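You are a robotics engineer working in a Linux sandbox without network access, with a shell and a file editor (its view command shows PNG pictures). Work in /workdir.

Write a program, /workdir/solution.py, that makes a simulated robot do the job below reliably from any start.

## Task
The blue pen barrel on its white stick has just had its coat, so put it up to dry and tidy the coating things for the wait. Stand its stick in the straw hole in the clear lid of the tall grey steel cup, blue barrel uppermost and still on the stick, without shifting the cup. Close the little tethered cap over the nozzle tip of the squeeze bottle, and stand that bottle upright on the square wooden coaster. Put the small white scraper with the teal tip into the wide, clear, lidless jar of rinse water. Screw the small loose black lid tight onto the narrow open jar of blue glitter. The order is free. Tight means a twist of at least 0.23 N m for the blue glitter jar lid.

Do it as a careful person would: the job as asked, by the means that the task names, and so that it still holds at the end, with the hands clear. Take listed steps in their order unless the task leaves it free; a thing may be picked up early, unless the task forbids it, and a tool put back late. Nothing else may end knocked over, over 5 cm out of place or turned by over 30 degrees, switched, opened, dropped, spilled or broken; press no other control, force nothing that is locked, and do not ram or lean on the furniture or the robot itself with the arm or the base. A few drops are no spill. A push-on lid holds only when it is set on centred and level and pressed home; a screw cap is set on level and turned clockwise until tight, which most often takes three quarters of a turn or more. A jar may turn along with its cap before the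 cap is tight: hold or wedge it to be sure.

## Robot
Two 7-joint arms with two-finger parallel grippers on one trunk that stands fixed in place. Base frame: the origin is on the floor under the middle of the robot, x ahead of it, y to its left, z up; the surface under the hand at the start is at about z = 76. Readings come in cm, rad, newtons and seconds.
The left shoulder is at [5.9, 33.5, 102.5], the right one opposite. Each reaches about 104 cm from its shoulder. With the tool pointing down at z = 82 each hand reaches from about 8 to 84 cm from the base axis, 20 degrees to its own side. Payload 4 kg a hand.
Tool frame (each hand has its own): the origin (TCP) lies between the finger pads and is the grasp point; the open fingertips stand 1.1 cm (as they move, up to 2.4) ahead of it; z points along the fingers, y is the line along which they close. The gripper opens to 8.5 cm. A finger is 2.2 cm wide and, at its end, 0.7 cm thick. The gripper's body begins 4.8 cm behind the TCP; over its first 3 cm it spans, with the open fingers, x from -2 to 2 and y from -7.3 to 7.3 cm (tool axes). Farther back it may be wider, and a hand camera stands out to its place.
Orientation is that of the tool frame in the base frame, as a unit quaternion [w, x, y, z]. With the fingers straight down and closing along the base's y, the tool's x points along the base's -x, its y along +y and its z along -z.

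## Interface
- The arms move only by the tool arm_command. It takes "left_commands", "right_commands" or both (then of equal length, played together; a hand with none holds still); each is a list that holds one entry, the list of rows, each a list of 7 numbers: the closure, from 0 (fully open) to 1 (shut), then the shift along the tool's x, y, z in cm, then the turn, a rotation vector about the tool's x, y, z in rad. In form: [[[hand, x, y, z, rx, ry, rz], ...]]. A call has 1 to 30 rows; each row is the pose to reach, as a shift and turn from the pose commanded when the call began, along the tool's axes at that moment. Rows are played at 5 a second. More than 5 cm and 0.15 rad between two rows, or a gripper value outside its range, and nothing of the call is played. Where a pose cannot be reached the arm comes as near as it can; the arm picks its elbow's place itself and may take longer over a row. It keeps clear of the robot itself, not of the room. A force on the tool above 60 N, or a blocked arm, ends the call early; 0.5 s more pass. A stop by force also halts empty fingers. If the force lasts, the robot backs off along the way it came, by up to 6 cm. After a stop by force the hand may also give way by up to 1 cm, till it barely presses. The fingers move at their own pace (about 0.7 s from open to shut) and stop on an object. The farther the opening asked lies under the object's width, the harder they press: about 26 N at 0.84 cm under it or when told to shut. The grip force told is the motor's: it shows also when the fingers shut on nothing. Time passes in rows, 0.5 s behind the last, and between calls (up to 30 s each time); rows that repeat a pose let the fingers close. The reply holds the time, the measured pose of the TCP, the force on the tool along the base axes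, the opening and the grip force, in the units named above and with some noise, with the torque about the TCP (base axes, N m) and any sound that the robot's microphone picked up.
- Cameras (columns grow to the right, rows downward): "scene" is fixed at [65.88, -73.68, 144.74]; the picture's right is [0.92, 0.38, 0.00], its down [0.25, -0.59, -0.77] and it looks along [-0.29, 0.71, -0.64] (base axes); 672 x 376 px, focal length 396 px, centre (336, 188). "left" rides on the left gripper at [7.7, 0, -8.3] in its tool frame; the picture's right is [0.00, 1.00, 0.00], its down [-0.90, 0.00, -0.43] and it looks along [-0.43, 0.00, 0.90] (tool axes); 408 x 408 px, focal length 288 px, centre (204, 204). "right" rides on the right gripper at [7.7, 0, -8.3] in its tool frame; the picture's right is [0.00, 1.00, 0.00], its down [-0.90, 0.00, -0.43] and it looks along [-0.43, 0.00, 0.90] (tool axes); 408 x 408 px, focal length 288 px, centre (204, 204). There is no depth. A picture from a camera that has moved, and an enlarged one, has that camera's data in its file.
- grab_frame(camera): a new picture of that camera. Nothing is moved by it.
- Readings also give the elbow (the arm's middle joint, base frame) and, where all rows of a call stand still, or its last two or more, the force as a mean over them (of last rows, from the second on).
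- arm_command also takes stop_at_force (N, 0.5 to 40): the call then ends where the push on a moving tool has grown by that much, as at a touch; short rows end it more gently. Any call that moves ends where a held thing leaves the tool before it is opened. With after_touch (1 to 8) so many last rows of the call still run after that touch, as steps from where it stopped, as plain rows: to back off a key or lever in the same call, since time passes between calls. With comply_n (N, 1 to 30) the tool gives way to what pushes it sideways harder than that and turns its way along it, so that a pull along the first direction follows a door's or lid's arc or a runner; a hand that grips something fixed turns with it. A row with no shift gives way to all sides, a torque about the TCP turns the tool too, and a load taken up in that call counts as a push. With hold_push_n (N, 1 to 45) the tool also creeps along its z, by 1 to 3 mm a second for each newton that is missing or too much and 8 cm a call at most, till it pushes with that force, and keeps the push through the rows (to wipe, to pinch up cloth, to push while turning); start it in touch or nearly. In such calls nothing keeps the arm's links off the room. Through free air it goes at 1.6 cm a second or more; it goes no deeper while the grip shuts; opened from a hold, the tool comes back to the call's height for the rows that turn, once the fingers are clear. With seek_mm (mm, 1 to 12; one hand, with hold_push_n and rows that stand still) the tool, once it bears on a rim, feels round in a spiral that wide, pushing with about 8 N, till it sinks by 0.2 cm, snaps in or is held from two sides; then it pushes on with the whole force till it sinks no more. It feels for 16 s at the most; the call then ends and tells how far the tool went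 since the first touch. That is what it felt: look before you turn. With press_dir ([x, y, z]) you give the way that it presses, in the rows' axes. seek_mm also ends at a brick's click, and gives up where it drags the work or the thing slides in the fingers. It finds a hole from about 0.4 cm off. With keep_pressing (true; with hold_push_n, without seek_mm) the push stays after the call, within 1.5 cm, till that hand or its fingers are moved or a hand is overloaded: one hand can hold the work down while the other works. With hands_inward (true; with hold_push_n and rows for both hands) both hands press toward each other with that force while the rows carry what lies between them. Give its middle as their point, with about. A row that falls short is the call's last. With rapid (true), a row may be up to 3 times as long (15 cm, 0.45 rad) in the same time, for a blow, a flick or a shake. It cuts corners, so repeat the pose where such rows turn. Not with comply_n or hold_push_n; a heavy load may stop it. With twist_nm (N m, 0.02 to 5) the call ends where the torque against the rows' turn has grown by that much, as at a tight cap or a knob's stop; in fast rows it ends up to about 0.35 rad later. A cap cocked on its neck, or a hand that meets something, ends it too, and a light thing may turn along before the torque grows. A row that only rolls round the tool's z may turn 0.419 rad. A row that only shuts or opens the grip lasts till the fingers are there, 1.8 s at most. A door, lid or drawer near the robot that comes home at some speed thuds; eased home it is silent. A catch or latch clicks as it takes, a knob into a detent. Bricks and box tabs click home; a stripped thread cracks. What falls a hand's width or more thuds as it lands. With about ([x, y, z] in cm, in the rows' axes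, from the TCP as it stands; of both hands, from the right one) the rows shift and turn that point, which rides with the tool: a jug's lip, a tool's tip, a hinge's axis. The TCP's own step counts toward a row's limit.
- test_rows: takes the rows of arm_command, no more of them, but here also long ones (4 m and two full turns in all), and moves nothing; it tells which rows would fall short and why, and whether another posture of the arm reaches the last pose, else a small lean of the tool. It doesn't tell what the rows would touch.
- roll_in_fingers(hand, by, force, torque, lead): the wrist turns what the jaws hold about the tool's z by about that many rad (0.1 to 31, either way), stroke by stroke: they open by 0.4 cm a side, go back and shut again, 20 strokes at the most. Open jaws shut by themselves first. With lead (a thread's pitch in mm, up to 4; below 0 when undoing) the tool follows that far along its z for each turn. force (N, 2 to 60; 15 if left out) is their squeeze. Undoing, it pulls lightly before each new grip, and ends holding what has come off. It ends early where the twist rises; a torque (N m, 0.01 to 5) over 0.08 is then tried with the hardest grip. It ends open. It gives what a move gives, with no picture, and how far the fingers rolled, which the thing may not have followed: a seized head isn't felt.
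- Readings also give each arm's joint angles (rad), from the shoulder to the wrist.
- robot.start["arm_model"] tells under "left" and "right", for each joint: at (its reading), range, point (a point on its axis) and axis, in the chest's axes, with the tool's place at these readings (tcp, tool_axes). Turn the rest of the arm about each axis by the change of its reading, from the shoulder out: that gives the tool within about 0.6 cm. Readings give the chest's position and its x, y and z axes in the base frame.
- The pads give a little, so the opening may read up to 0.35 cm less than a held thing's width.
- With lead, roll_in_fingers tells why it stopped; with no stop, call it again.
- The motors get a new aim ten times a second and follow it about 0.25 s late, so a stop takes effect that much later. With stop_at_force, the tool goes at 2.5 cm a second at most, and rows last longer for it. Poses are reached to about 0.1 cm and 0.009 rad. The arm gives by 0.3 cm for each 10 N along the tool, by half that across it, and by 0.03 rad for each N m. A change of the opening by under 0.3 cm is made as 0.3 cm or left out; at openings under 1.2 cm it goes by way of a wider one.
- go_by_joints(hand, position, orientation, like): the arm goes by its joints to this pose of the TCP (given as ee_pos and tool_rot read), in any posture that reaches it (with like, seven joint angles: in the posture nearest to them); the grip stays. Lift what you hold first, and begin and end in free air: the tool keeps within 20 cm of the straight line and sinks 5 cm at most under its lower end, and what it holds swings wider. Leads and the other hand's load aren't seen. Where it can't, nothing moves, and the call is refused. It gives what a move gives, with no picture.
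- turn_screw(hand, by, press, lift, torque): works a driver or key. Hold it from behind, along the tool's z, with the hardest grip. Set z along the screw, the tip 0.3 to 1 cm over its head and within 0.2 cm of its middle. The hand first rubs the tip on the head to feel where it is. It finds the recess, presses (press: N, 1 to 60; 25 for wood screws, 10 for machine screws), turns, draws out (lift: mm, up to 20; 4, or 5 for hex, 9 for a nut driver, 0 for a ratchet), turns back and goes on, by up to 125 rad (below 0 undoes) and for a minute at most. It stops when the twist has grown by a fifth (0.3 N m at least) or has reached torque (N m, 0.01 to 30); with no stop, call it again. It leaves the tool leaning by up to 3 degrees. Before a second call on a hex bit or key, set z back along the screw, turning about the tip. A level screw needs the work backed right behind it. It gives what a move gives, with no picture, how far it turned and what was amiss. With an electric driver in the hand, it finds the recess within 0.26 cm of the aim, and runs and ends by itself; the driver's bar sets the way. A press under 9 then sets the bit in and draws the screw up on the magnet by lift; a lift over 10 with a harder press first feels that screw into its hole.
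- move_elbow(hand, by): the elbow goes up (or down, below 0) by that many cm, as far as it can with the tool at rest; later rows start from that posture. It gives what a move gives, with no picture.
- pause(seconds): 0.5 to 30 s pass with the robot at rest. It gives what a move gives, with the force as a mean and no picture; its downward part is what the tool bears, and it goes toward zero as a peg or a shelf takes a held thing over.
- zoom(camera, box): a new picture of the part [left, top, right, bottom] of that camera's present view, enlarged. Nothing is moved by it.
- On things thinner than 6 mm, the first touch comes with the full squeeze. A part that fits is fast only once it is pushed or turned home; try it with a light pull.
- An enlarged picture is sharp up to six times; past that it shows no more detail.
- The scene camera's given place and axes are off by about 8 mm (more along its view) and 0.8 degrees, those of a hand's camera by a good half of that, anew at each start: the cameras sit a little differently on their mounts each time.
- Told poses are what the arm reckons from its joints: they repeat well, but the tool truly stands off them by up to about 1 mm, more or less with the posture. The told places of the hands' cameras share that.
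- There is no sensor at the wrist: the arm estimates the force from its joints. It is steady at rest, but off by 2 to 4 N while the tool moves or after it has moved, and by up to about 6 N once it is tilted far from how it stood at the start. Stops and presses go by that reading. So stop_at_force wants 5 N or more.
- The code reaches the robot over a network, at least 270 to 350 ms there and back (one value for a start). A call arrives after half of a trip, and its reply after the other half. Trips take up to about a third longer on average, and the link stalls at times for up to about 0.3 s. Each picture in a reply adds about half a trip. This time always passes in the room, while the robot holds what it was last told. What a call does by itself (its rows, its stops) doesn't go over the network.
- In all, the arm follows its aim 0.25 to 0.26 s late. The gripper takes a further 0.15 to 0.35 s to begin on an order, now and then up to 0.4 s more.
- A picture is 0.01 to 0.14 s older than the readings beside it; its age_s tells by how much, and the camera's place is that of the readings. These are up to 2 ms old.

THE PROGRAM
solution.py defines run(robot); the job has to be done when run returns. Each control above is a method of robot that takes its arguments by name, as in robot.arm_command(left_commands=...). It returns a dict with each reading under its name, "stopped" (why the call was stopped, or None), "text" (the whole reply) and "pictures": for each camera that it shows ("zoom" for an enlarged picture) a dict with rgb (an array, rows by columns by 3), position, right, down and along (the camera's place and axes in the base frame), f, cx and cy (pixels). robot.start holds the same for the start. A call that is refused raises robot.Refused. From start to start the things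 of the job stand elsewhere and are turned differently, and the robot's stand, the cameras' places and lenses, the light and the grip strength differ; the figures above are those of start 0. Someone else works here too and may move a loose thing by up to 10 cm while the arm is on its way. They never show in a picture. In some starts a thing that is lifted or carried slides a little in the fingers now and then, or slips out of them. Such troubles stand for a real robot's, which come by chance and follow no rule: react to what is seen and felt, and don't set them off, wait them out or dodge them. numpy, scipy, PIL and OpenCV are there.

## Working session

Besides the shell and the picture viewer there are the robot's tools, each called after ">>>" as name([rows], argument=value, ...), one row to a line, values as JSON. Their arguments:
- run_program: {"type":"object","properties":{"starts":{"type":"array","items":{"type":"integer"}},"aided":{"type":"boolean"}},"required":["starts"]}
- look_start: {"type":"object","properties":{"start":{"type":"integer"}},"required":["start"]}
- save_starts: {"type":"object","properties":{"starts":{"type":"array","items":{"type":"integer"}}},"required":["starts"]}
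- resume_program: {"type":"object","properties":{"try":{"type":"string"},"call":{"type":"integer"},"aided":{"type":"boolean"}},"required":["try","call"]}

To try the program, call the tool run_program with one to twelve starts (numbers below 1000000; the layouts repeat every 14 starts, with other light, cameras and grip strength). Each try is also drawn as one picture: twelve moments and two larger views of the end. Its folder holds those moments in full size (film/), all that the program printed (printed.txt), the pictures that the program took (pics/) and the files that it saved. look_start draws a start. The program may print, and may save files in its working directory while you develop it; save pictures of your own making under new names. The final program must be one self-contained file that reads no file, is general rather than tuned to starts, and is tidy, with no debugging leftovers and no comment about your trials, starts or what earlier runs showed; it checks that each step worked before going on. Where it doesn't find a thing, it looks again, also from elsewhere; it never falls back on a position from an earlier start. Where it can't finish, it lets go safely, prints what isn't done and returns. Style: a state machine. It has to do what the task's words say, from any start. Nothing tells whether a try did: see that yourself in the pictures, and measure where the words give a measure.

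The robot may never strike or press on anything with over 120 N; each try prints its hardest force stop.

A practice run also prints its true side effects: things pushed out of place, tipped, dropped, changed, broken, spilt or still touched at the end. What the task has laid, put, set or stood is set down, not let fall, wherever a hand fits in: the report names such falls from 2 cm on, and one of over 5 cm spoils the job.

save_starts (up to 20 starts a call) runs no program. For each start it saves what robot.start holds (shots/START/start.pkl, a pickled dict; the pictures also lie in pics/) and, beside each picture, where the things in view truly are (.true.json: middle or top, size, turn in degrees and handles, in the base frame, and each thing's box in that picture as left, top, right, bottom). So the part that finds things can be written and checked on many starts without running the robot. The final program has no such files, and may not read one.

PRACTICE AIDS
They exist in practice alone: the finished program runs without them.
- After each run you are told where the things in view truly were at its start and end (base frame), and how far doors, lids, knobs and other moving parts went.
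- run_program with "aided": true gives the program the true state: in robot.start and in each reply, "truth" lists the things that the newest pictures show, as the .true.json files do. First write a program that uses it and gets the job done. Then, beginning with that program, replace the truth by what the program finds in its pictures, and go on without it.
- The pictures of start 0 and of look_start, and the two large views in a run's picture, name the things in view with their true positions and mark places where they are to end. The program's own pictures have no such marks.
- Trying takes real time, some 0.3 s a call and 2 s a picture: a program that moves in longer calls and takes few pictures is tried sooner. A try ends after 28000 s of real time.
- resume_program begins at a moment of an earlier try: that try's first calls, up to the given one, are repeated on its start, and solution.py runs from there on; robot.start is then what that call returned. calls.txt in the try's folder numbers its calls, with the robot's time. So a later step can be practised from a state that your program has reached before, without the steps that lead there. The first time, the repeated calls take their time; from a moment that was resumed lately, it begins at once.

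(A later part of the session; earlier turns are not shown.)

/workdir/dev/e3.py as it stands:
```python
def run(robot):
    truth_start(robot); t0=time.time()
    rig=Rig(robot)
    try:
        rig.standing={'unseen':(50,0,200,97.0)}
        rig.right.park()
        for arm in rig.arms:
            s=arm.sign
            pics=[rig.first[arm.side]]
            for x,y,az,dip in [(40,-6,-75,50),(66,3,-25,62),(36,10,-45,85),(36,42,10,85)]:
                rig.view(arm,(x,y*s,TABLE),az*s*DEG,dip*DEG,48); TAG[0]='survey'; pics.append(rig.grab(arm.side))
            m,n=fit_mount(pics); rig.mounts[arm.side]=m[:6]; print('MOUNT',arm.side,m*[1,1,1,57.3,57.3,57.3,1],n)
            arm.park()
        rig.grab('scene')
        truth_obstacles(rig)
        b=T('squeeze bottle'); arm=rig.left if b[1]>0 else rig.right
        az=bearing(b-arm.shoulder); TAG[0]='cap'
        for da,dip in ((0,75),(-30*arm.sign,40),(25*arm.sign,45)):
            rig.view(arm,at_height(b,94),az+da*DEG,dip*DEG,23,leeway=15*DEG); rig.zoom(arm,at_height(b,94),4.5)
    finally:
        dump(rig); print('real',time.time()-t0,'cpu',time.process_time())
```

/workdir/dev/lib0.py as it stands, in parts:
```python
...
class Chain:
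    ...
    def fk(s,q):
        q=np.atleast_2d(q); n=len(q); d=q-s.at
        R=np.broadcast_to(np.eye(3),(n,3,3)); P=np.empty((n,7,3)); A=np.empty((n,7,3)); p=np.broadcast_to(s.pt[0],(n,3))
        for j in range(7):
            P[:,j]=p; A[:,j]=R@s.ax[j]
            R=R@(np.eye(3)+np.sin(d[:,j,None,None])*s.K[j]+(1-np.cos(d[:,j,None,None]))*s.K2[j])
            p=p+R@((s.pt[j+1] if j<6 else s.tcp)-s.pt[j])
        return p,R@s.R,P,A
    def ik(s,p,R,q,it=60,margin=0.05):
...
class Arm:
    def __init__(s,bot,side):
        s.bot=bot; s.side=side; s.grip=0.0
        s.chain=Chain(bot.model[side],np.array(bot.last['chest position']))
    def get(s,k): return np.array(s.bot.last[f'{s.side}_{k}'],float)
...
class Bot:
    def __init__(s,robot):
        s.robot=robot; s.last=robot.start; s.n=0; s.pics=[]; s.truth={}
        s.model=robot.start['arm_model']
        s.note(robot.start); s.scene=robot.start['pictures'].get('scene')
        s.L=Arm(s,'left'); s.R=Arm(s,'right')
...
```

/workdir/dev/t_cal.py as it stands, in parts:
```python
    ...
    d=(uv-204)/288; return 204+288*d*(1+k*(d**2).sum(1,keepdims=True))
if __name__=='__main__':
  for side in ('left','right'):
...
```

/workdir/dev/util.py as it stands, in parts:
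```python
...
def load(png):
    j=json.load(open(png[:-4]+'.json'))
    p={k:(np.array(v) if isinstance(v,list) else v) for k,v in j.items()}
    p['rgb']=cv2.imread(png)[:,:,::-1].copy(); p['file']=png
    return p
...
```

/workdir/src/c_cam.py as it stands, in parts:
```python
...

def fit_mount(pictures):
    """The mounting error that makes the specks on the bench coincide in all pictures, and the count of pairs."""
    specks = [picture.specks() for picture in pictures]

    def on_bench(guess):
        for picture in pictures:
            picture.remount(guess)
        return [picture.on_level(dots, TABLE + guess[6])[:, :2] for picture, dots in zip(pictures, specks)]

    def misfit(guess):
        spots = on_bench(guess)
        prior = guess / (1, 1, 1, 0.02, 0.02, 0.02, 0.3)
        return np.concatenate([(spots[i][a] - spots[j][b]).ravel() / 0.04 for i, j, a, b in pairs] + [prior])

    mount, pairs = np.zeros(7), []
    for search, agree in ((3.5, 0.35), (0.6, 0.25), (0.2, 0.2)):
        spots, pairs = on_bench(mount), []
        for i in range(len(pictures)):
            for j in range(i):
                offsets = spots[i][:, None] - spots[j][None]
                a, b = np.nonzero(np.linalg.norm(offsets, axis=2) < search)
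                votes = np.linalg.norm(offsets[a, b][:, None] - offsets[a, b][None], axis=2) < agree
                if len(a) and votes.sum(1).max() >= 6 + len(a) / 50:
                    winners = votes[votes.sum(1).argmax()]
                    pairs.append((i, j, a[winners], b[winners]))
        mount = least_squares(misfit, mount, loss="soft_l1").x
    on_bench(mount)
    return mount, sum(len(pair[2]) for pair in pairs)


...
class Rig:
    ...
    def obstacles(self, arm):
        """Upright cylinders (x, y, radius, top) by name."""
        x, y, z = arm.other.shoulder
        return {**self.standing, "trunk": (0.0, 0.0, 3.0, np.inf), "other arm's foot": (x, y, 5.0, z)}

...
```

```bash
cd /workdir && sed -i 's/"trunk": (0.0, 0.0, 3.0, np.inf)/"trunk": (-5.5, 0.0, 3.0, np.inf)/' src/c_cam.py && sed -i "s/{'unseen':(50,0,200,97.0)}/{'unseen':(220,0,200,97.0)}/" dev/e3.py && cat > dev/mock.py <<'EOF'
"""Kinematic stand-in for planning tests: no physics, blank pictures."""
import pickle, numpy as np, sys
sys.path.insert(0,'/workdir/dev')
from lib0 import Chain, Rot
class Mock:
    class Refused(Exception): pass
    def __init__(s,n):
        import json
        s.start=pickle.load(open(f'/workdir/shots/{n}/start.pkl','rb'))
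        s.start['truth']=json.load(open(f'/workdir/shots/{n}/pics/000_scene.true.json'))['things']
        s.ch={k:Chain(s.start['arm_model'][k],np.array(s.start['chest position'])) for k in('left','right')}
        s.q={k:np.array(s.start[f'{k}_joint angles']) for k in s.ch}; s.w={k:8.5 for k in s.ch}; s.t=0; s.npic=0
    def reply(s,**kw):
        r=dict(stopped=None,text='clock',clock=round(s.t,1),pictures={}); r['chest position']=s.start['chest position']
        for k in s.ch:
            p,R,_,_=s.ch[k].fk(s.q[k])
            r.update({f'{k}_ee_pos':p[0],f'{k}_tool_rot':Rot.from_matrix(R[0]).as_quat(scalar_first=True),f'{k}_joint angles':s.q[k].copy(),f'{k}_gripper_width':s.w[k],
                      f'{k}_wrist_force':[0,0,0],f'{k}_mean force':[0,0,0],f'{k}_ft_torque':[0,0,0],f'{k}_finger_force':0})
        r.update(kw); return r
    def go_by_joints(s,hand,position,orientation,like):
        s.t+=1+np.abs(s.q[hand]-like).max()/0.35; s.q[hand]=np.array(like); return s.reply()
    def pause(s,seconds): s.t+=seconds; return s.reply()
    def test_rows(s,**kw): return dict(stopped=None,text='ok')
    def arm_command(s,**kw):
        for k in s.ch:
            if f'{k}_commands' in kw:
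                rows=np.array(kw[f'{k}_commands'][0]); assert len(rows)<=30
                d=np.diff(np.vstack([np.zeros(7),rows]),axis=0)
                assert np.linalg.norm(d[:,1:4],axis=1).max()<=5 and np.linalg.norm(d[:,4:],axis=1).max()<=.419
                p,R,_,_=s.ch[k].fk(s.q[k])
                for r in rows:
                    q,ok=s.ch[k].ik(p[0]+R[0]@r[1:4],R[0]@Rot.from_rotvec(r[4:]).as_matrix(),s.q[k],margin=0); s.q[k]=q[0]; s.w[k]=8.5*(1-r[0])
                s.t+=1+.2*len(rows)
        return s.reply()
    def pic(s,camera):
        s.npic+=1
        if camera=='scene': return s.start['pictures']['scene']
        p,R,_,_=s.ch[camera].fk(s.q[camera]); p,R=p[0],R[0]
        return dict(position=p+R@[7.7,0,-8.33],right=R@[0,1,0],down=R@[-.9023,0,-.4312],along=R@[-.4312,0,.9023],f=287.8,cx=204,cy=204,rgb=np.zeros((408,408,3),np.uint8))
    def grab_frame(s,camera): return dict(stopped=None,text='',pictures={camera:s.pic(camera)})
    def zoom(s,camera,box): return dict(stopped=None,text='',pictures={'zoom':s.pic(camera)})
if __name__=='__main__':
    import runpy,os
    m=runpy.run_path('/workdir/solution.py'); os.chdir('/tmp')
    for n in sys.argv[1:]: m['run'](Mock(int(n)))
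EOF
cat src/[abc]_*.py dev/trace.py dev/e3.py > solution.py; python3 dev/mock.py 0 | sed 's/F=.*q=\[/q=[/' ; python3 dev/mock.py 1 2 3 4 5 6 7 8 9 10 11 12 13 2>&1 | grep -v -E "^\[|MOUNT" | tail
```

```text
[1 t=4.3] go_ r p=[ 30. -50. 112.] q=[-0.8  -0.04 -0.17  1.66 -0.01  1.52  1.68] dq=0.00  
[2 t=9.7] go_ l p=[ 37.51  22.52 101.65] q=[ 0.04  0.3   0.63  2.14 -0.95  1.49  2.56] dq=0.00  
[4 t=12.3] go_ l p=[ 39.25  20.15 105.48] q=[ 0.17  0.02  0.45  2.1  -0.85  1.18  2.01] dq=0.00  
[5 t=16.5] go_ l p=[ 47.43  16.   107.04] q=[ 0.22 -0.07  0.02  2.12 -0.61  0.48  0.87] dq=0.00  
[7 t=19.7] go_ l p=[ 29.82  16.18 113.43] q=[ 0.56 -0.29  0.02  1.87 -0.08  1.25  0.27] dq=0.00  
[9 t=22.0] go_ l p=[ 27.4   40.48 113.43] q=[ 0.09 -0.49  0.24  1.96  0.13  1.33 -0.05] dq=0.00  
MOUNT left [0. 0. 0. 0. 0. 0. 0.] 0
[11 t=23.6] go_ l p=[ 30.  50. 112.] q=[ 0.07 -0.37  0.45  1.93  0.22  1.2  -0.19] dq=0.00  
[12 t=27.3] go_ r p=[ 37.51 -22.52 101.65] q=[ 0.04  0.3   0.63  2.14 -0.95  1.5   2.56] dq=0.00  
[14 t=29.9] go_ r p=[ 39.25 -20.14 105.48] q=[ 0.17  0.02  0.45  2.1  -0.85  1.18  2.01] dq=0.00  
[15 t=34.2] go_ r p=[ 47.43 -16.   107.04] q=[ 0.22 -0.07  0.02  2.12 -0.61  0.48  0.87] dq=0.00  
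[17 t=37.4] go_ r p=[ 29.82 -16.18 113.43] q=[ 0.56 -0.29  0.02  1.87 -0.08  1.25  0.27] dq=0.00  
[19 t=39.7] go_ r p=[ 27.4  -40.48 113.43] q=[ 0.09 -0.49  0.24  1.96  0.13  1.33 -0.05] dq=0.00  
MOUNT right [0. 0. 0. 0. 0. 0. 0.] 0
[21 t=41.3] go_ r p=[ 30. -50. 112.] q=[ 0.07 -0.37  0.45  1.93  0.22  1.2  -0.19] dq=0.00  
[23 t=44.6] go_ r p=[ 51.38  -9.45 105.19] q=[ 0.88  0.17  0.48  1.8  -0.17  0.69  0.17] dq=0.00  
[25 t=50.8] go_ r p=[ 48.28  -8.8  100.54] q=[-0.07  0.38 -0.1   1.96 -1.13  0.98  2.  ] dq=0.00  
[26 t=53.5] go_ r p=[ 52.62 -17.29  98.22] q=[-0.46  0.51 -0.27  2.16 -1.51  0.93  2.59] dq=0.00  
[28 t=55.9] go_ r p=[ 53.89  -8.96 101.93] q=[ 0.02  0.25 -0.19  2.12 -1.59  0.46  2.12] dq=0.00  
[29 t=60.1] go_ r p=[ 47.08  -6.03 101.57] q=[ 0.99  0.21  0.04  2.13 -1.82 -0.66  1.18] dq=0.00  
real 1.92771577835083 cpu 2.572389994
real 1.591825246810913 cpu 8.415322144
real 2.273524284362793 cpu 10.695349296
real 2.084646224975586 cpu 12.785789117
real 1.996734380722046 cpu 14.789027655
real 1.7009761333465576 cpu 16.494769519
real 1.8871748447418213 cpu 18.386562246
real 1.962233304977417 cpu 20.353124492
real 1.7175168991088867 cpu 22.075306595
real 2.3438470363616943 cpu 24.423033333
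real 3.254920244216919 cpu 27.683106949
```

>>> run_program(starts=[0,1,2,3,4,5,6,7,8,9,10,11], aided=true)

```text
start 0: the program ran to its end; ended at 67 s after 30 calls; force stops 0; side effects: none; picture: runs/006_start0/film.png
truly, at the start (base frame, cm): bottle tip cap middle [60.4, -3.1, 94.4], turned to 72.0 degrees (shut 0.0, open 100.0); squeeze bottle middle [59.0, -5.4, 84.2], turned -107.0 degrees; wooden coaster middle [70.9, 13.1, 76.5], turned 70.0 degrees; silicone scraper middle [24.2, -12.6, 76.5], turned 53.0 degrees; rinse water jar middle [29.5, 31.0, 80.5], turned -160.0 degrees; blue glitter jar middle [37.7, 14.6, 79.7], turned 123.0 degrees; pen stick middle [55.0, -28.2, 76.7], turned 127.0 degrees; drying cup straw hole top [43.0, -10.0, 83.9], turned -90.0 degrees; clear cup lid middle [43.0, -9.6, 93.2], turned -90.0 degrees; crumpled paper scrap middle [40.2, -8.9, 89.0], turned -51.0 degrees; crumpled paper scrap middle [41.8, -13.0, 88.6], turned -119.0 degrees; crumpled paper scrap middle [41.8, -7.4, 89.1], turned 116.0 degrees; crumpled paper scrap middle [44.3, -12.9, 88.7], turned -26.0 degrees; crumpled paper scrap middle [44.3, -7.1, 88.7], turned -142.0 degrees; crumpled paper scrap middle [43.1, -13.2, 87.3], turned 100.0 degrees; crumpled paper scrap middle [42.8, -6.8, 87.6], turned 100.0 degrees
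truly, at the end (base frame, cm): bottle tip cap middle [60.4, -3.1, 94.4], turned to 72.0 degrees (shut 0.0, open 100.0); squeeze bottle middle [59.0, -5.4, 84.2], turned -107.0 degrees; wooden coaster middle [70.9, 13.1, 76.5], turned 70.0 degrees; silicone scraper middle [24.2, -12.6, 76.5], turned 53.0 degrees; rinse water jar middle [29.5, 31.0, 80.5], turned -160.0 degrees; blue glitter jar middle [37.7, 14.6, 79.7], turned 123.0 degrees; pen stick middle [55.0, -28.2, 76.7], turned 127.0 degrees; drying cup straw hole top [43.0, -10.0, 83.9], turned -90.0 degrees; clear cup lid middle [43.0, -9.6, 93.2], turned -90.0 degrees; crumpled paper scrap middle [44.3, -7.1, 88.7], turned -142.0 degrees; crumpled paper scrap middle [41.8, -7.4, 89.1], turned 116.0 degrees; crumpled paper scrap middle [45.3, -7.7, 87.3], turned 159.0 degrees; crumpled paper scrap middle [42.8, -6.8, 87.6], turned 100.0 degrees; crumpled paper scrap middle [44.3, -12.9, 88.7], turned -26.0 degrees; nozzle cap middle [59.0, -5.4, 93.5], turned -107.0 degrees; crumpled paper scrap middle [41.8, -13.0, 88.6], turned -119.0 degrees
truly, parts that move: bottle tip cap turns from 0 (shut) to 100 (open) degrees: 72 at the start, 72 to 72 on the way, 72 at the end; left turner arm turns from 0 (shut) to 360 (open) degrees: 0 at the start, 0 to 0 on the way, 0 at the end; stand pole slides from 0 (shut) to 130 (open) mm: 0.1 at the start, 0.1 to 0.1 on the way, 0.1 at the end; stand twist clutch turns from 0 (shut) to 90 (open) degrees: 0 at the start, 0 to 0 on the way, 0 at the end; phone holder turns from 0 (shut) to 80 (open) degrees: 0 at the start, 0 to 0 on the way, 0 at the end
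2] w=8.52 gf=0.1 q=[ 0.17  0.02  0.45  2.1  -0.85  1.17  2.01] dq=0.03  
[5 t=16.6] go_ l p=[ 47.45  15.94 107.11] F=[ 0.7  0.3 -0.2] T=[ 0.24 -0.16 -0.02] w=8.52 gf=0.0 q=[ 0.23 -0.07  0.03  2.11 -0.6   0.48  0.85] dq=0.02  
[7 t=20.4] go_ l p=[ 29.8   16.22 113.5 ] F=[ 1.  -0.9 -0.1] T=[0.27 0.1  0.1 ] w=8.52 gf=0.1 q=[ 0.54 -0.29  0.01  1.87 -0.08  1.25  0.27] dq=0.01  
[9 t=23.1] go_ l p=[ 27.35  40.5  113.41] F=[0.5 0.3 1. ] T=[0.12 0.15 0.14] w=8.52 gf=0.0 q=[ 0.09 -0.49  0.24  1.96  0.12  1.33 -0.04] dq=0.01  
MOUNT left [ 0.28 -0.34  0.62 -0.15  0.35 -0.06 -0.11] 264
[11 t=25.3] go_ l p=[ 29.99  50.04 111.95] F=[ 0.3 -0.4  1.1] T=[0.28 0.09 0.07] w=8.52 gf=0.1 q=[ 0.05 -0.37  0.44  1.93  0.21  1.2  -0.17] dq=0.02  
[12 t=29.1] go_ r p=[ 37.51 -22.51 101.64] F=[-1.3 -0.1  1. ] T=[-0.35  0.05 -0.05] w=8.52 gf=0.0 q=[ 0.01  0.29  0.58  2.14 -0.94  1.48  2.54] dq=0.05  
[14 t=32.3] go_ r p=[ 39.39 -20.1  105.58] F=[ 0.4 -0.7 -1.2] T=[-0.09  0.04 -0.07] w=8.52 gf=0.1 q=[ 0.19  0.02  0.46  2.1  -0.84  1.17  2.  ] dq=0.05  
[15 t=36.6] go_ r p=[ 47.47 -16.01 107.05] F=[ 0.8  0.2 -0.2] T=[-0.14 -0.02  0.11] w=8.52 gf=0.1 q=[ 0.22 -0.07  0.02  2.11 -0.6   0.49  0.87] dq=0.01  
[17 t=40.4] go_ r p=[ 29.81 -16.22 113.49] F=[0.6 1.2 0.5] T=[-0.23  0.31  0.05] w=8.52 gf=0.1 q=[ 0.53 -0.29  0.01  1.87 -0.09  1.25  0.28] dq=0.02  
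[19 t=43.3] go_ r p=[ 27.36 -40.5  113.44] F=[1.1 0.  1.7] T=[0.   0.16 0.  ] w=8.52 gf=0.1 q=[ 0.08 -0.49  0.24  1.96  0.12  1.33 -0.04] dq=0.01  
MOUNT right [-0.27  0.37 -0.87 -0.36 -0.25 -0.1   0.05] 180
[21 t=45.5] go_ r p=[ 29.99 -50.04 111.96] F=[-0.1  0.8  0.2] T=[ 0.02 -0.14 -0.11] w=8.52 gf=0.0 q=[ 0.04 -0.37  0.43  1.93  0.21  1.2  -0.18] dq=0.03  
[23 t=49.2] go_ r p=[ 51.38  -9.39 105.16] F=[0.7 0.1 0.7] T=[0.01 0.   0.09] w=8.52 gf=0.0 q=[ 0.8   0.17  0.38  1.79 -0.13  0.69  0.14] dq=0.10  
[25 t=52.6] go_ r p=[ 48.13  -7.82 107.44] F=[0.4 0.9 0.6] T=[-0.27  0.06  0.  ] w=8.52 gf=0.1 q=[ 0.51  0.09  0.18  1.86 -0.51  0.72  0.74] dq=0.02  
[26 t=59.0] go_ r p=[ 52.57 -17.32  98.17] F=[-0.6  2.1  0.3] T=[-0.26  0.23  0.17] w=8.52 gf=0.0 q=[-0.45  0.51 -0.25  2.15 -1.51  0.95  2.59] dq=0.02  
[28 t=62.1] go_ r p=[ 53.89  -8.93 102.08] F=[0.2 0.8 0.2] T=[-0.04  0.2   0.  ] w=8.52 gf=0.0 q=[ 0.03  0.25 -0.17  2.11 -1.57  0.47  2.11] dq=0.01  
[29 t=66.4] go_ r p=[ 47.06  -5.99 101.58] F=[0.4 0.8 1.3] T=[0.11 0.18 0.06] w=8.52 gf=0.1 q=[ 0.98  0.21  0.01  2.13 -1.83 -0.66  1.19] dq=0.02  
real 130.34313821792603 cpu 2.433505041

start 1: the program ran to its end; ended at 76 s after 31 calls; force stops 0; side effects: none; picture: runs/006_start1/film.png
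truly, at the start (base frame, cm): bottle tip cap middle [60.6, -9.3, 94.4], turned to 72.0 degrees (shut 0.0, open 100.0); squeeze bottle middle [58.4, -7.7, 84.2], turned 158.0 degrees; wooden coaster middle [60.3, 11.5, 76.5], turned -13.0 degrees; silicone scraper middle [27.7, 15.1, 76.5], turned -177.0 degrees; rinse water jar middle [32.9, 29.1, 80.5], turned 158.0 degrees; blue glitter jar middle [41.8, 31.4, 79.7], turned -148.0 degrees; pen stick middle [55.0, -28.2, 76.7], turned 127.0 degrees; tumbler middle [57.0, -56.9, 85.8], turned -83.0 degrees; left turner arm middle [55.2, -42.0, 85.8], turned to 0.0 degrees (shut 0.0, open 360.0); right turner arm middle [64.9, -55.9, 85.8], turned to -0.0 degrees (shut 0.0, open 360.0); blue glitter jar lid middle [44.0, 20.0, 76.6], turned -90.0 degrees; clear cup lid middle [43.0, -9.6, 93.2], turned -90.0 degrees; tile coaster middle [54.5, 28.5, 76.4], turned -86.0 degrees; nozzle cap middle [58.4, -7.7, 93.5], turned 158.0 degrees; crumpled paper scrap middle [39.9, -11.0, 89.0], turned -7.0 degrees
truly, at the end (base frame, cm): bottle tip cap middle [60.6, -9.3, 94.4], turned to 72.0 degrees (shut 0.0, open 100.0); squeeze bottle middle [58.4, -7.7, 84.2], turned 158.0 degrees; wooden coaster middle [60.3, 11.5, 76.5], turned -13.0 degrees; silicone scraper middle [27.7, 15.1, 76.5], turned -177.0 degrees; rinse water jar middle [32.9, 29.1, 80.5], turned 158.0 degrees; blue glitter jar middle [41.8, 31.4, 79.7], turned -148.0 degrees; pen stick middle [55.0, -28.2, 76.7], turned 127.0 degrees; drying cup straw hole top [43.0, -10.0, 83.9], turned -90.0 degrees; clear cup lid middle [43.0, -9.6, 93.2], turned -90.0 degrees; crumpled paper scrap middle [44.3, -7.1, 88.7], turned -142.0 degrees; crumpled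 paper scrap middle [41.8, -7.4, 89.1], turned 116.0 degrees; crumpled paper scrap middle [42.8, -6.8, 87.6], turned 100.0 degrees; crumpled paper scrap middle [45.3, -7.7, 87.3], turned 159.0 degrees; crumpled paper scrap middle [44.3, -12.9, 88.7], turned -26.0 degrees; crumpled paper scrap middle [39.9, -11.0, 89.0], turned -7.0 degrees; crumpled paper scrap middle [41.8, -12.9, 88.6], turned -119.0 degrees
truly, parts that move: bottle tip cap turns from 0 (shut) to 100 (open) degrees: 72 at the start, 72 to 72 on the way, 72 at the end; left turner arm turns from 0 (shut) to 360 (open) degrees: 0 at the start, 0 to 0 on the way, 0 at the end; right turner arm turns from 0 (shut) to 360 (open) degrees: -0 at the start, -0 to -0 on the way, -0 at the end; work lamp head turns from 0 (shut) to 45 (open) degrees: 0 at the start, 0 to 0 on the way, 0 at the end; phone holder turns from 0 (shut) to 80 (open) degrees: 0 at the start, 0 to 0 on the way, 0 at the end; stand pole slides from 0 (shut) to 130 (open) mm: 0.1 at the start, 0.1 to 0.1 on the way, 0.1 at the end; phone holder jaw slides from 0 (shut) to 28 (open) mm: -0 at the start, -0 to -0 on the way, -0 at the end; stand twist clutch turns from 0 (shut) to 90 (open) degrees: 0 at the start, 0 to 0 on the way, 0 at the end
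  0.01  2.12 -0.63  0.48  0.89] dq=0.02  
[7 t=20.3] go_ l p=[ 29.83  16.16 113.46] F=[ 0.9 -0.4  1.7] T=[ 0.23  0.39 -0.17] w=8.51 gf=0.0 q=[ 0.54 -0.29  0.01  1.86 -0.08  1.25  0.27] dq=0.02  
[9 t=23.1] go_ l p=[ 27.33  40.5  113.41] F=[ 0.4 -1.7  1.4] T=[0.39 0.17 0.11] w=8.51 gf=0.0 q=[ 0.09 -0.5   0.24  1.96  0.13  1.33 -0.04] dq=0.01  
MOUNT left [ 0.21  0.55  0.18 -0.35  0.26  0.   -0.02] 162
[11 t=25.3] go_ l p=[ 29.97  50.   111.98] F=[-0.5 -2.   1.3] T=[ 0.35  0.01 -0.08] w=8.51 gf=0.0 q=[ 0.04 -0.37  0.43  1.94  0.21  1.2  -0.17] dq=0.03  
[12 t=30.5] go_ r p=[ 56.64 -66.42 116.63] F=[-0.8 -2.1 -0.1] T=[ 0.17 -0.26  0.13] w=8.51 gf=0.0 q=[-0.62  0.12 -0.09  1.89  1.12  0.1  -1.35] dq=0.01  
[13 t=35.7] go_ r p=[ 37.53 -22.52 101.68] F=[ 0.5 -1.5  1.7] T=[-0.38  0.11  0.12] w=8.51 gf=0.1 q=[-0.53  0.28 -0.08  2.12  2.27 -1.32 -0.72] dq=0.03  
[15 t=40.1] go_ r p=[ 58.71 -17.26 112.14] F=[-0.7 -2.8  0.4] T=[ 0.14 -0.23  0.19] w=8.51 gf=0.1 q=[ 0.04  0.09  0.    2.13  1.26 -0.47 -0.5 ] dq=0.06  
[16 t=44.1] go_ r p=[ 45.4  -12.58 107.07] F=[-0.3 -1.6  1.7] T=[ 0.08 -0.12 -0.07] w=8.51 gf=0.1 q=[ 0.68 -0.11  0.15  2.15  0.23  0.37 -0.27] dq=0.06  
[18 t=48.1] go_ r p=[ 29.82 -16.19 113.39] F=[0.5 0.3 1.1] T=[-0.16  0.   -0.02] w=8.51 gf=0.0 q=[ 0.55 -0.29  0.01  1.87 -0.08  1.24  0.27] dq=0.01  
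[20 t=50.8] go_ r p=[ 27.41 -40.52 113.44] F=[-0.1  0.4  0.8] T=[-0.13 -0.04 -0.12] w=8.51 gf=0.1 q=[ 0.09 -0.49  0.24  1.96  0.12  1.33 -0.04] dq=0.01  
MOUNT right [ 0.33 -0.37  0.15  0.41  0.03  0.37  0.09] 168
[22 t=53.0] go_ r p=[ 29.98 -49.98 112.02] F=[-0.4 -1.3  0.5] T=[ 0.15 -0.08 -0.04] w=8.51 gf=0.1 q=[ 0.05 -0.36  0.44  1.93  0.21  1.21 -0.17] dq=0.02  
[24 t=56.6] go_ r p=[ 50.66 -11.49 105.14] F=[ 0.  -1.5  0.7] T=[ 0.09 -0.16  0.15] w=8.51 gf=0.0 q=[ 0.81  0.13  0.43  1.84 -0.12  0.68  0.13] dq=0.06  
[26 t=61.2] go_ r p=[ 56.64 -24.98 109.2 ] F=[-0.4 -0.9  1. ] T=[-0.07 -0.29 -0.02] w=8.51 gf=0.0 q=[ 0.07  0.09  0.17  1.88 -0.71  0.67  1.19] dq=0.08  
[27 t=66.3] go_ r p=[ 51.68 -19.38  98.22] F=[ 0.4 -0.5  1.8] T=[-0.29 -0.02  0.04] w=8.51 gf=0.1 q=[-0.87  0.62 -0.76  2.18 -1.41  0.66  2.57] dq=0.02  
[29 t=71.3] go_ r p=[ 68.59 -21.52 118.69] F=[-0.3 -2.3  0.5] T=[ 0.2  -0.37  0.12] w=8.51 gf=0.0 q=[-0.34  0.25 -0.77  1.75 -1.74 -0.41  1.47] dq=0.03  
[30 t=75.3] go_ r p=[45.4  -6.21 99.38] F=[-0.1 -2.7 -0.1] T=[ 0.33 -0.27  0.23] w=8.51 gf=0.0 q=[ 0.46  0.58 -0.97  2.17 -1.53 -1.46  0.67] dq=0.01  
real 127.58651852607727 cpu 2.807133808

start 2: the program ran to its end; ended at 71 s after 30 calls; force stops 0; side effects: none; picture: runs/006_start2/film.png
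truly, at the start (base frame, cm): bottle tip cap middle [63.8, -0.1, 94.4], turned to 72.0 degrees (shut 0.0, open 100.0); squeeze bottle middle [65.3, -2.4, 84.2], turned -43.0 degrees; wooden coaster middle [69.4, 16.0, 76.5], turned 76.0 degrees; silicone scraper middle [34.5, -8.3, 76.5], turned 80.0 degrees; rinse water jar middle [29.3, 41.1, 80.5], turned 136.0 degrees; blue glitter jar middle [46.1, 10.9, 79.7], turned 143.0 degrees; pen stick middle [60.0, -23.2, 76.7], turned 127.0 degrees; drying cup straw hole top [48.0, -5.0, 83.9], turned -90.0 degrees; clear cup lid middle [48.0, -4.6, 93.2], turned -90.0 degrees; crumpled paper scrap middle [44.9, -6.0, 89.0], turned -7.0 degrees; crumpled paper scrap middle [46.8, -8.0, 88.6], turned -119.0 degrees; crumpled paper scrap middle [49.3, -7.9, 88.7], turned -26.0 degrees; crumpled paper scrap middle [45.2, -3.9, 89.0], turned -51.0 degrees; crumpled paper scrap middle [45.6, -7.0, 87.6], turned -124.0 degrees; crumpled paper scrap middle [48.1, -8.2, 87.3], turned 100.0 degrees; crumpled paper scrap middle [46.8, -2.4, 89.1], turned 116.0 degrees
truly, at the end (base frame, cm): bottle tip cap middle [63.8, -0.1, 94.4], turned to 72.0 degrees (shut 0.0, open 100.0); squeeze bottle middle [65.3, -2.4, 84.2], turned -43.0 degrees; wooden coaster middle [69.4, 16.0, 76.5], turned 76.0 degrees; silicone scraper middle [34.5, -8.3, 76.5], turned 80.0 degrees; rinse water jar middle [29.3, 41.1, 80.5], turned 136.0 degrees; blue glitter jar middle [46.1, 10.9, 79.7], turned 143.0 degrees; pen stick middle [60.0, -23.2, 76.7], turned 127.0 degrees; clear cup lid middle [48.0, -4.6, 93.2], turned -90.0 degrees; crumpled paper scrap middle [49.3, -2.1, 88.7], turned -142.0 degrees; crumpled paper scrap middle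 [49.3, -7.9, 88.7], turned -26.0 degrees; crumpled paper scrap middle [50.3, -2.7, 87.3], turned 159.0 degrees; crumpled paper scrap middle [50.2, -7.3, 87.2], turned 175.0 degrees; crumpled paper scrap middle [47.8, -1.8, 87.6], turned 100.0 degrees; crumpled paper scrap middle [51.0, -5.9, 86.2], turned 179.0 degrees; crumpled paper scrap middle [50.8, -3.8, 86.0], turned 126.0 degrees; crumpled paper scrap middle [49.0, -2.0, 86.2], turned -148.0 degrees
truly, parts that move: bottle tip cap turns from 0 (shut) to 100 (open) degrees: 72 at the start, 72 to 72 on the way, 72 at the end; left turner arm turns from 0 (shut) to 360 (open) degrees: 0 at the start, 0 to 0 on the way, 0 at the end
0.19  0.02  0.46  2.1  -0.84  1.17  2.  ] dq=0.04  
[5 t=15.8] go_ l p=[ 47.4   15.98 107.06] F=[-1.4  0.1  0.1] T=[ 0.12 -0.23 -0.06] w=8.51 gf=0.0 q=[ 0.21 -0.07  0.01  2.12 -0.62  0.47  0.88] dq=0.01  
[7 t=19.7] go_ l p=[ 29.77  16.16 113.49] F=[-0.5 -0.3 -0.8] T=[ 0.07 -0.02  0.07] w=8.51 gf=0.0 q=[ 0.54 -0.29  0.01  1.87 -0.08  1.25  0.27] dq=0.02  
[9 t=22.5] go_ l p=[ 27.34  40.57 113.47] F=[-0.4 -0.5  0.6] T=[ 0.23 -0.37  0.07] w=8.51 gf=0.2 q=[ 0.09 -0.49  0.24  1.96  0.12  1.33 -0.04] dq=0.01  
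MOUNT left [-0.21  0.53  0.97  0.2   0.18  0.26 -0.02] 306
[11 t=24.8] go_ l p=[ 29.98  50.03 112.04] F=[ 0.3 -0.5  0. ] T=[ 0.18 -0.24  0.03] w=8.51 gf=0.0 q=[ 0.04 -0.36  0.43  1.93  0.21  1.2  -0.18] dq=0.03  
[12 t=28.6] go_ r p=[ 37.5  -22.52 101.64] F=[-1.4 -1.5 -1.3] T=[ 0.27 -0.08  0.06] w=8.51 gf=0.1 q=[ 0.    0.29  0.57  2.14 -0.94  1.48  2.54] dq=0.05  
[14 t=32.0] go_ r p=[ 39.43 -20.08 105.6 ] F=[-1.7  0.2 -4. ] T=[ 0.16 -0.2  -0.15] w=8.51 gf=0.1 q=[ 0.16  0.02  0.43  2.1  -0.84  1.17  2.  ] dq=0.02  
[15 t=36.3] go_ r p=[ 47.48 -16.   107.04] F=[-1.8 -1.6 -1.5] T=[ 0.24 -0.16  0.11] w=8.51 gf=0.0 q=[ 0.34 -0.07  0.13  2.12 -0.59  0.47  0.85] dq=0.12  
[17 t=40.2] go_ r p=[ 29.8  -16.21 113.42] F=[-1.5 -0.5  0.2] T=[ 0.13 -0.04 -0.06] w=8.51 gf=0.0 q=[ 0.53 -0.29  0.01  1.87 -0.09  1.25  0.28] dq=0.03  
[19 t=43.0] go_ r p=[ 27.34 -40.45 113.4 ] F=[ 0.1 -1.6  0.8] T=[0.34 0.12 0.12] w=8.51 gf=0.1 q=[ 0.08 -0.49  0.23  1.96  0.12  1.33 -0.04] dq=0.01  
MOUNT right [ 0.24 -0.05 -0.53 -0.09 -0.16  0.03  0.3 ] 305
[21 t=45.3] go_ r p=[ 29.97 -50.   112.01] F=[-0.6 -0.5  0.3] T=[0.16 0.1  0.09] w=8.51 gf=0.0 q=[ 0.04 -0.37  0.44  1.93  0.21  1.2  -0.17] dq=0.02  
[23 t=50.5] go_ r p=[ 57.63  -6.42 105.17] F=[-1.1 -2.1 -1.5] T=[ 0.42 -0.24  0.22] w=8.51 gf=0.0 q=[-0.13  0.46 -0.9   1.56  0.59  0.83 -0.45] dq=0.03  
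[25 t=56.3] go_ r p=[ 50.24  -7.06 100.55] F=[-0.3 -1.3 -0.5] T=[0.2  0.   0.05] w=8.51 gf=0.0 q=[-0.23  0.42 -0.68  1.72 -0.26  0.77  0.94] dq=0.03  
[26 t=62.0] go_ r p=[ 58.1  -13.81  98.24] F=[-0.7 -0.1 -1.1] T=[0.06 0.09 0.18] w=8.51 gf=0.0 q=[-0.36  0.56 -0.33  2.06 -1.66  0.79  2.56] dq=0.02  
[28 t=66.0] go_ r p=[ 63.8  -22.45 104.73] F=[-1.4 -2.1 -0.2] T=[ 0.26 -0.03  0.12] w=8.51 gf=0.0 q=[-0.03  0.25 -0.16  2.   -1.5   0.11  1.78] dq=0.05  
[29 t=70.1] go_ r p=[52.29 -3.88 99.41] F=[-0.2 -4.  -1.5] T=[ 0.43 -0.12  0.49] w=8.51 gf=0.1 q=[ 0.71  0.4  -0.27  2.18 -1.24 -0.81  0.69] dq=0.04  
real 128.13711810112 cpu 2.606761514

start 3: the program ran to its end; ended at 67 s after 30 calls; force stops 0; side effects: none; picture: runs/006_start3/film.png
truly, at the start (base frame, cm): bottle tip cap middle [67.6, -11.7, 94.4], turned to 72.0 degrees (shut 0.0, open 100.0); squeeze bottle middle [69.8, -10.1, 84.2], turned 49.0 degrees; wooden coaster middle [66.1, 9.1, 76.5], turned 97.0 degrees; silicone scraper middle [31.3, 8.0, 76.5], turned 26.0 degrees; rinse water jar middle [22.7, 31.3, 80.5], turned 179.0 degrees; blue glitter jar middle [34.3, -9.8, 79.7], turned -91.0 degrees; pen stick middle [55.0, -28.2, 76.7], turned 127.0 degrees; drying cup straw hole top [43.0, -10.0, 83.9], turned -90.0 degrees; clear cup lid middle [43.0, -9.6, 93.2], turned -90.0 degrees; crumpled paper scrap middle [41.8, -13.0, 88.6], turned -119.0 degrees; crumpled paper scrap middle [44.3, -12.9, 88.7], turned -26.0 degrees; crumpled paper scrap middle [39.9, -11.0, 89.0], turned -7.0 degrees; crumpled paper scrap middle [40.2, -8.9, 89.0], turned -51.0 degrees; crumpled paper scrap middle [41.8, -7.4, 89.1], turned 116.0 degrees; crumpled paper scrap middle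 [45.2, -12.3, 87.2], turned 175.0 degrees; crumpled paper scrap middle [44.3, -7.1, 88.7], turned -142.0 degrees
truly, at the end (base frame, cm): bottle tip cap middle [67.6, -11.7, 94.4], turned to 72.0 degrees (shut 0.0, open 100.0); squeeze bottle middle [69.8, -10.1, 84.2], turned 49.0 degrees; wooden coaster middle [66.1, 9.1, 76.5], turned 97.0 degrees; silicone scraper middle [31.3, 8.0, 76.5], turned 26.0 degrees; rinse water jar middle [22.7, 31.3, 80.5], turned 179.0 degrees; blue glitter jar middle [34.3, -9.8, 79.7], turned -91.0 degrees; pen stick middle [55.0, -28.2, 76.7], turned 127.0 degrees; nozzle cap middle [69.8, -10.1, 93.5], turned 49.0 degrees; clear cup lid middle [43.0, -9.6, 93.2], turned -90.0 degrees; steel drying cup middle [43.0, -10.0, 84.6], turned -90.0 degrees; top-coated pen barrel middle [65.4, -20.5, 76.7], turned 127.0 degrees; stand pole middle [86.1, -14.7, 101.3], slid to 0.01 (shut 0.0, open 13.0); stand twist clutch middle [86.1, -14.7, 97.1], turned to 0.0 degrees (shut 0.0, open 90.0); heat gun button middle [83.2, 3.8, 81.4], slid to -0.0 (shut 0.0, open 0.2); left turner arm middle [55.2, -42.1, 85.8], turned to 0.0 degrees (shut 0.0, open 360.0); phone holder middle [85.9, -13.6, 120.7], turned to 0.0 degrees (shut 0.0, open 80.0)
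truly, parts that move: bottle tip cap turns from 0 (shut) to 100 (open) degrees: 72 at the start, 72 to 72 on the way, 72 at the end; left turner arm turns from 0 (shut) to 360 (open) degrees: 0 at the start, 0 to 0 on the way, 0 at the end; right turner arm turns from 0 (shut) to 360 (open) degrees: -0 at the start, -0 to -0 on the way, -0 at the end; stand pole slides from 0 (shut) to 130 (open) mm: 0.1 at the start, 0.1 to 0.1 on the way, 0.1 at the end; stand twist clutch turns from 0 (shut) to 90 (open) degrees: 0 at the start, 0 to 0 on the way, 0 at the end; phone holder turns from 0 (shut) to 80 (open) degrees: 0 at the start, 0 to 0 on the way, 0 at the end; phone holder jaw slides from 0 (shut) to 28 (open) mm: -0 at the start, -0 to -0 on the way, -0 at the end; heat gun button slides from 0 (shut) to 2 (open) mm: -0 at the start, -0 to -0 on the way, -0 at the end
] w=8.52 gf=0.1 q=[ 0.16  0.02  0.44  2.1  -0.84  1.17  2.  ] dq=0.03  
[5 t=16.5] go_ l p=[ 47.42  15.97 107.06] F=[-0.6 -2.1 -3.1] T=[-0.06 -0.15  0.11] w=8.52 gf=0.0 q=[ 0.35 -0.07  0.14  2.12 -0.6   0.47  0.86] dq=0.13  
[7 t=20.5] go_ l p=[ 29.81  16.16 113.51] F=[ 0.5 -2.  -1.3] T=[ 0.22 -0.18 -0.06] w=8.52 gf=0.1 q=[ 0.52 -0.29  0.    1.86 -0.1   1.25  0.29] dq=0.04  
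[9 t=23.3] go_ l p=[ 27.37  40.56 113.39] F=[ 1.5 -1.8 -0.8] T=[ 0.26 -0.19  0.05] w=8.52 gf=0.0 q=[ 0.09 -0.5   0.24  1.96  0.13  1.33 -0.04] dq=0.01  
MOUNT left [ 0.44  0.12  0.62  0.35 -0.2  -0.43 -0.05] 260
[11 t=25.4] go_ l p=[ 30.    50.05 112.  ] F=[-2.  -0.1  0.7] T=[-0.09 -0.5   0.03] w=8.52 gf=0.0 q=[ 0.05 -0.36  0.44  1.93  0.21  1.2  -0.17] dq=0.02  
[12 t=29.5] go_ r p=[ 37.51 -22.5  101.68] F=[ 4.1 -0.6 -1.5] T=[0.27 0.18 0.56] w=8.52 gf=0.1 q=[-0.    0.3   0.57  2.14 -0.95  1.48  2.55] dq=0.05  
[14 t=32.7] go_ r p=[ 39.27 -20.04 105.53] F=[ 2.7  2.1 -1. ] T=[-0.14  0.18  0.25] w=8.52 gf=0.0 q=[ 0.16  0.02  0.45  2.1  -0.85  1.18  2.01] dq=0.03  
[15 t=37.0] go_ r p=[ 47.39 -15.99 107.05] F=[2.1 2.8 0.6] T=[-0.55  0.07 -0.07] w=8.52 gf=0.0 q=[ 0.35 -0.07  0.14  2.12 -0.6   0.48  0.86] dq=0.13  
[17 t=40.9] go_ r p=[ 29.84 -16.14 113.43] F=[ 1.3  1.5 -0.5] T=[-0.23  0.16  0.07] w=8.52 gf=0.0 q=[ 0.54 -0.29  0.01  1.87 -0.08  1.25  0.27] dq=0.02  
[19 t=43.6] go_ r p=[ 27.35 -40.52 113.41] F=[2.4 1.7 1.3] T=[-0.41  0.48  0.02] w=8.52 gf=0.1 q=[ 0.08 -0.5   0.23  1.96  0.13  1.33 -0.04] dq=0.01  
MOUNT right [ 0.13  0.21 -0.3  -0.01 -0.2  -0.43  0.06] 138
[21 t=46.2] go_ r p=[ 30.   -50.01 112.  ] F=[0.6 2.1 0.4] T=[-0.71  0.15 -0.03] w=8.52 gf=0.1 q=[ 0.05 -0.36  0.44  1.93  0.21  1.2  -0.17] dq=0.02  
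[23 t=49.8] go_ r p=[ 61.73 -13.04 105.18] F=[1.3 1.7 0.1] T=[-0.51  0.07  0.15] w=8.52 gf=0.1 q=[ 0.21  0.36 -0.18  1.54  0.11  0.75 -0.08] dq=0.02  
[25 t=53.0] go_ r p=[ 67.33 -23.46  95.18] F=[2.1 1.4 0.8] T=[-0.3   0.2   0.22] w=8.52 gf=0.2 q=[-0.3   0.54 -0.54  1.82  0.64  0.19 -0.15] dq=0.03  
[26 t=55.7] go_ r p=[ 60.47 -19.89  98.24] F=[3.6 1.2 1.3] T=[-0.3   0.17  0.34] w=8.52 gf=0.0 q=[-0.83  0.73 -0.93  2.1   1.22 -0.37 -0.25] dq=0.02  
[28 t=60.7] go_ r p=[ 72.61 -19.82 105.03] F=[3.1 1.5 0.9] T=[-0.47 -0.1   0.13] w=8.52 gf=0.1 q=[-0.18  0.53 -0.4   1.99  0.13 -0.57  0.2 ] dq=0.03  
[29 t=66.1] go_ r p=[56.73 -8.98 99.4 ] F=[2.2 1.7 2.7] T=[-0.29  0.37 -0.07] w=8.52 gf=0.0 q=[ 0.99  0.43  0.23  2.1  -1.38 -0.67  0.69] dq=0.02  
real 126.6171875 cpu 2.69702969

start 4: the program ran to its end; ended at 70 s after 30 calls; force stops 0; side effects: none; picture: runs/006_start4/film.png
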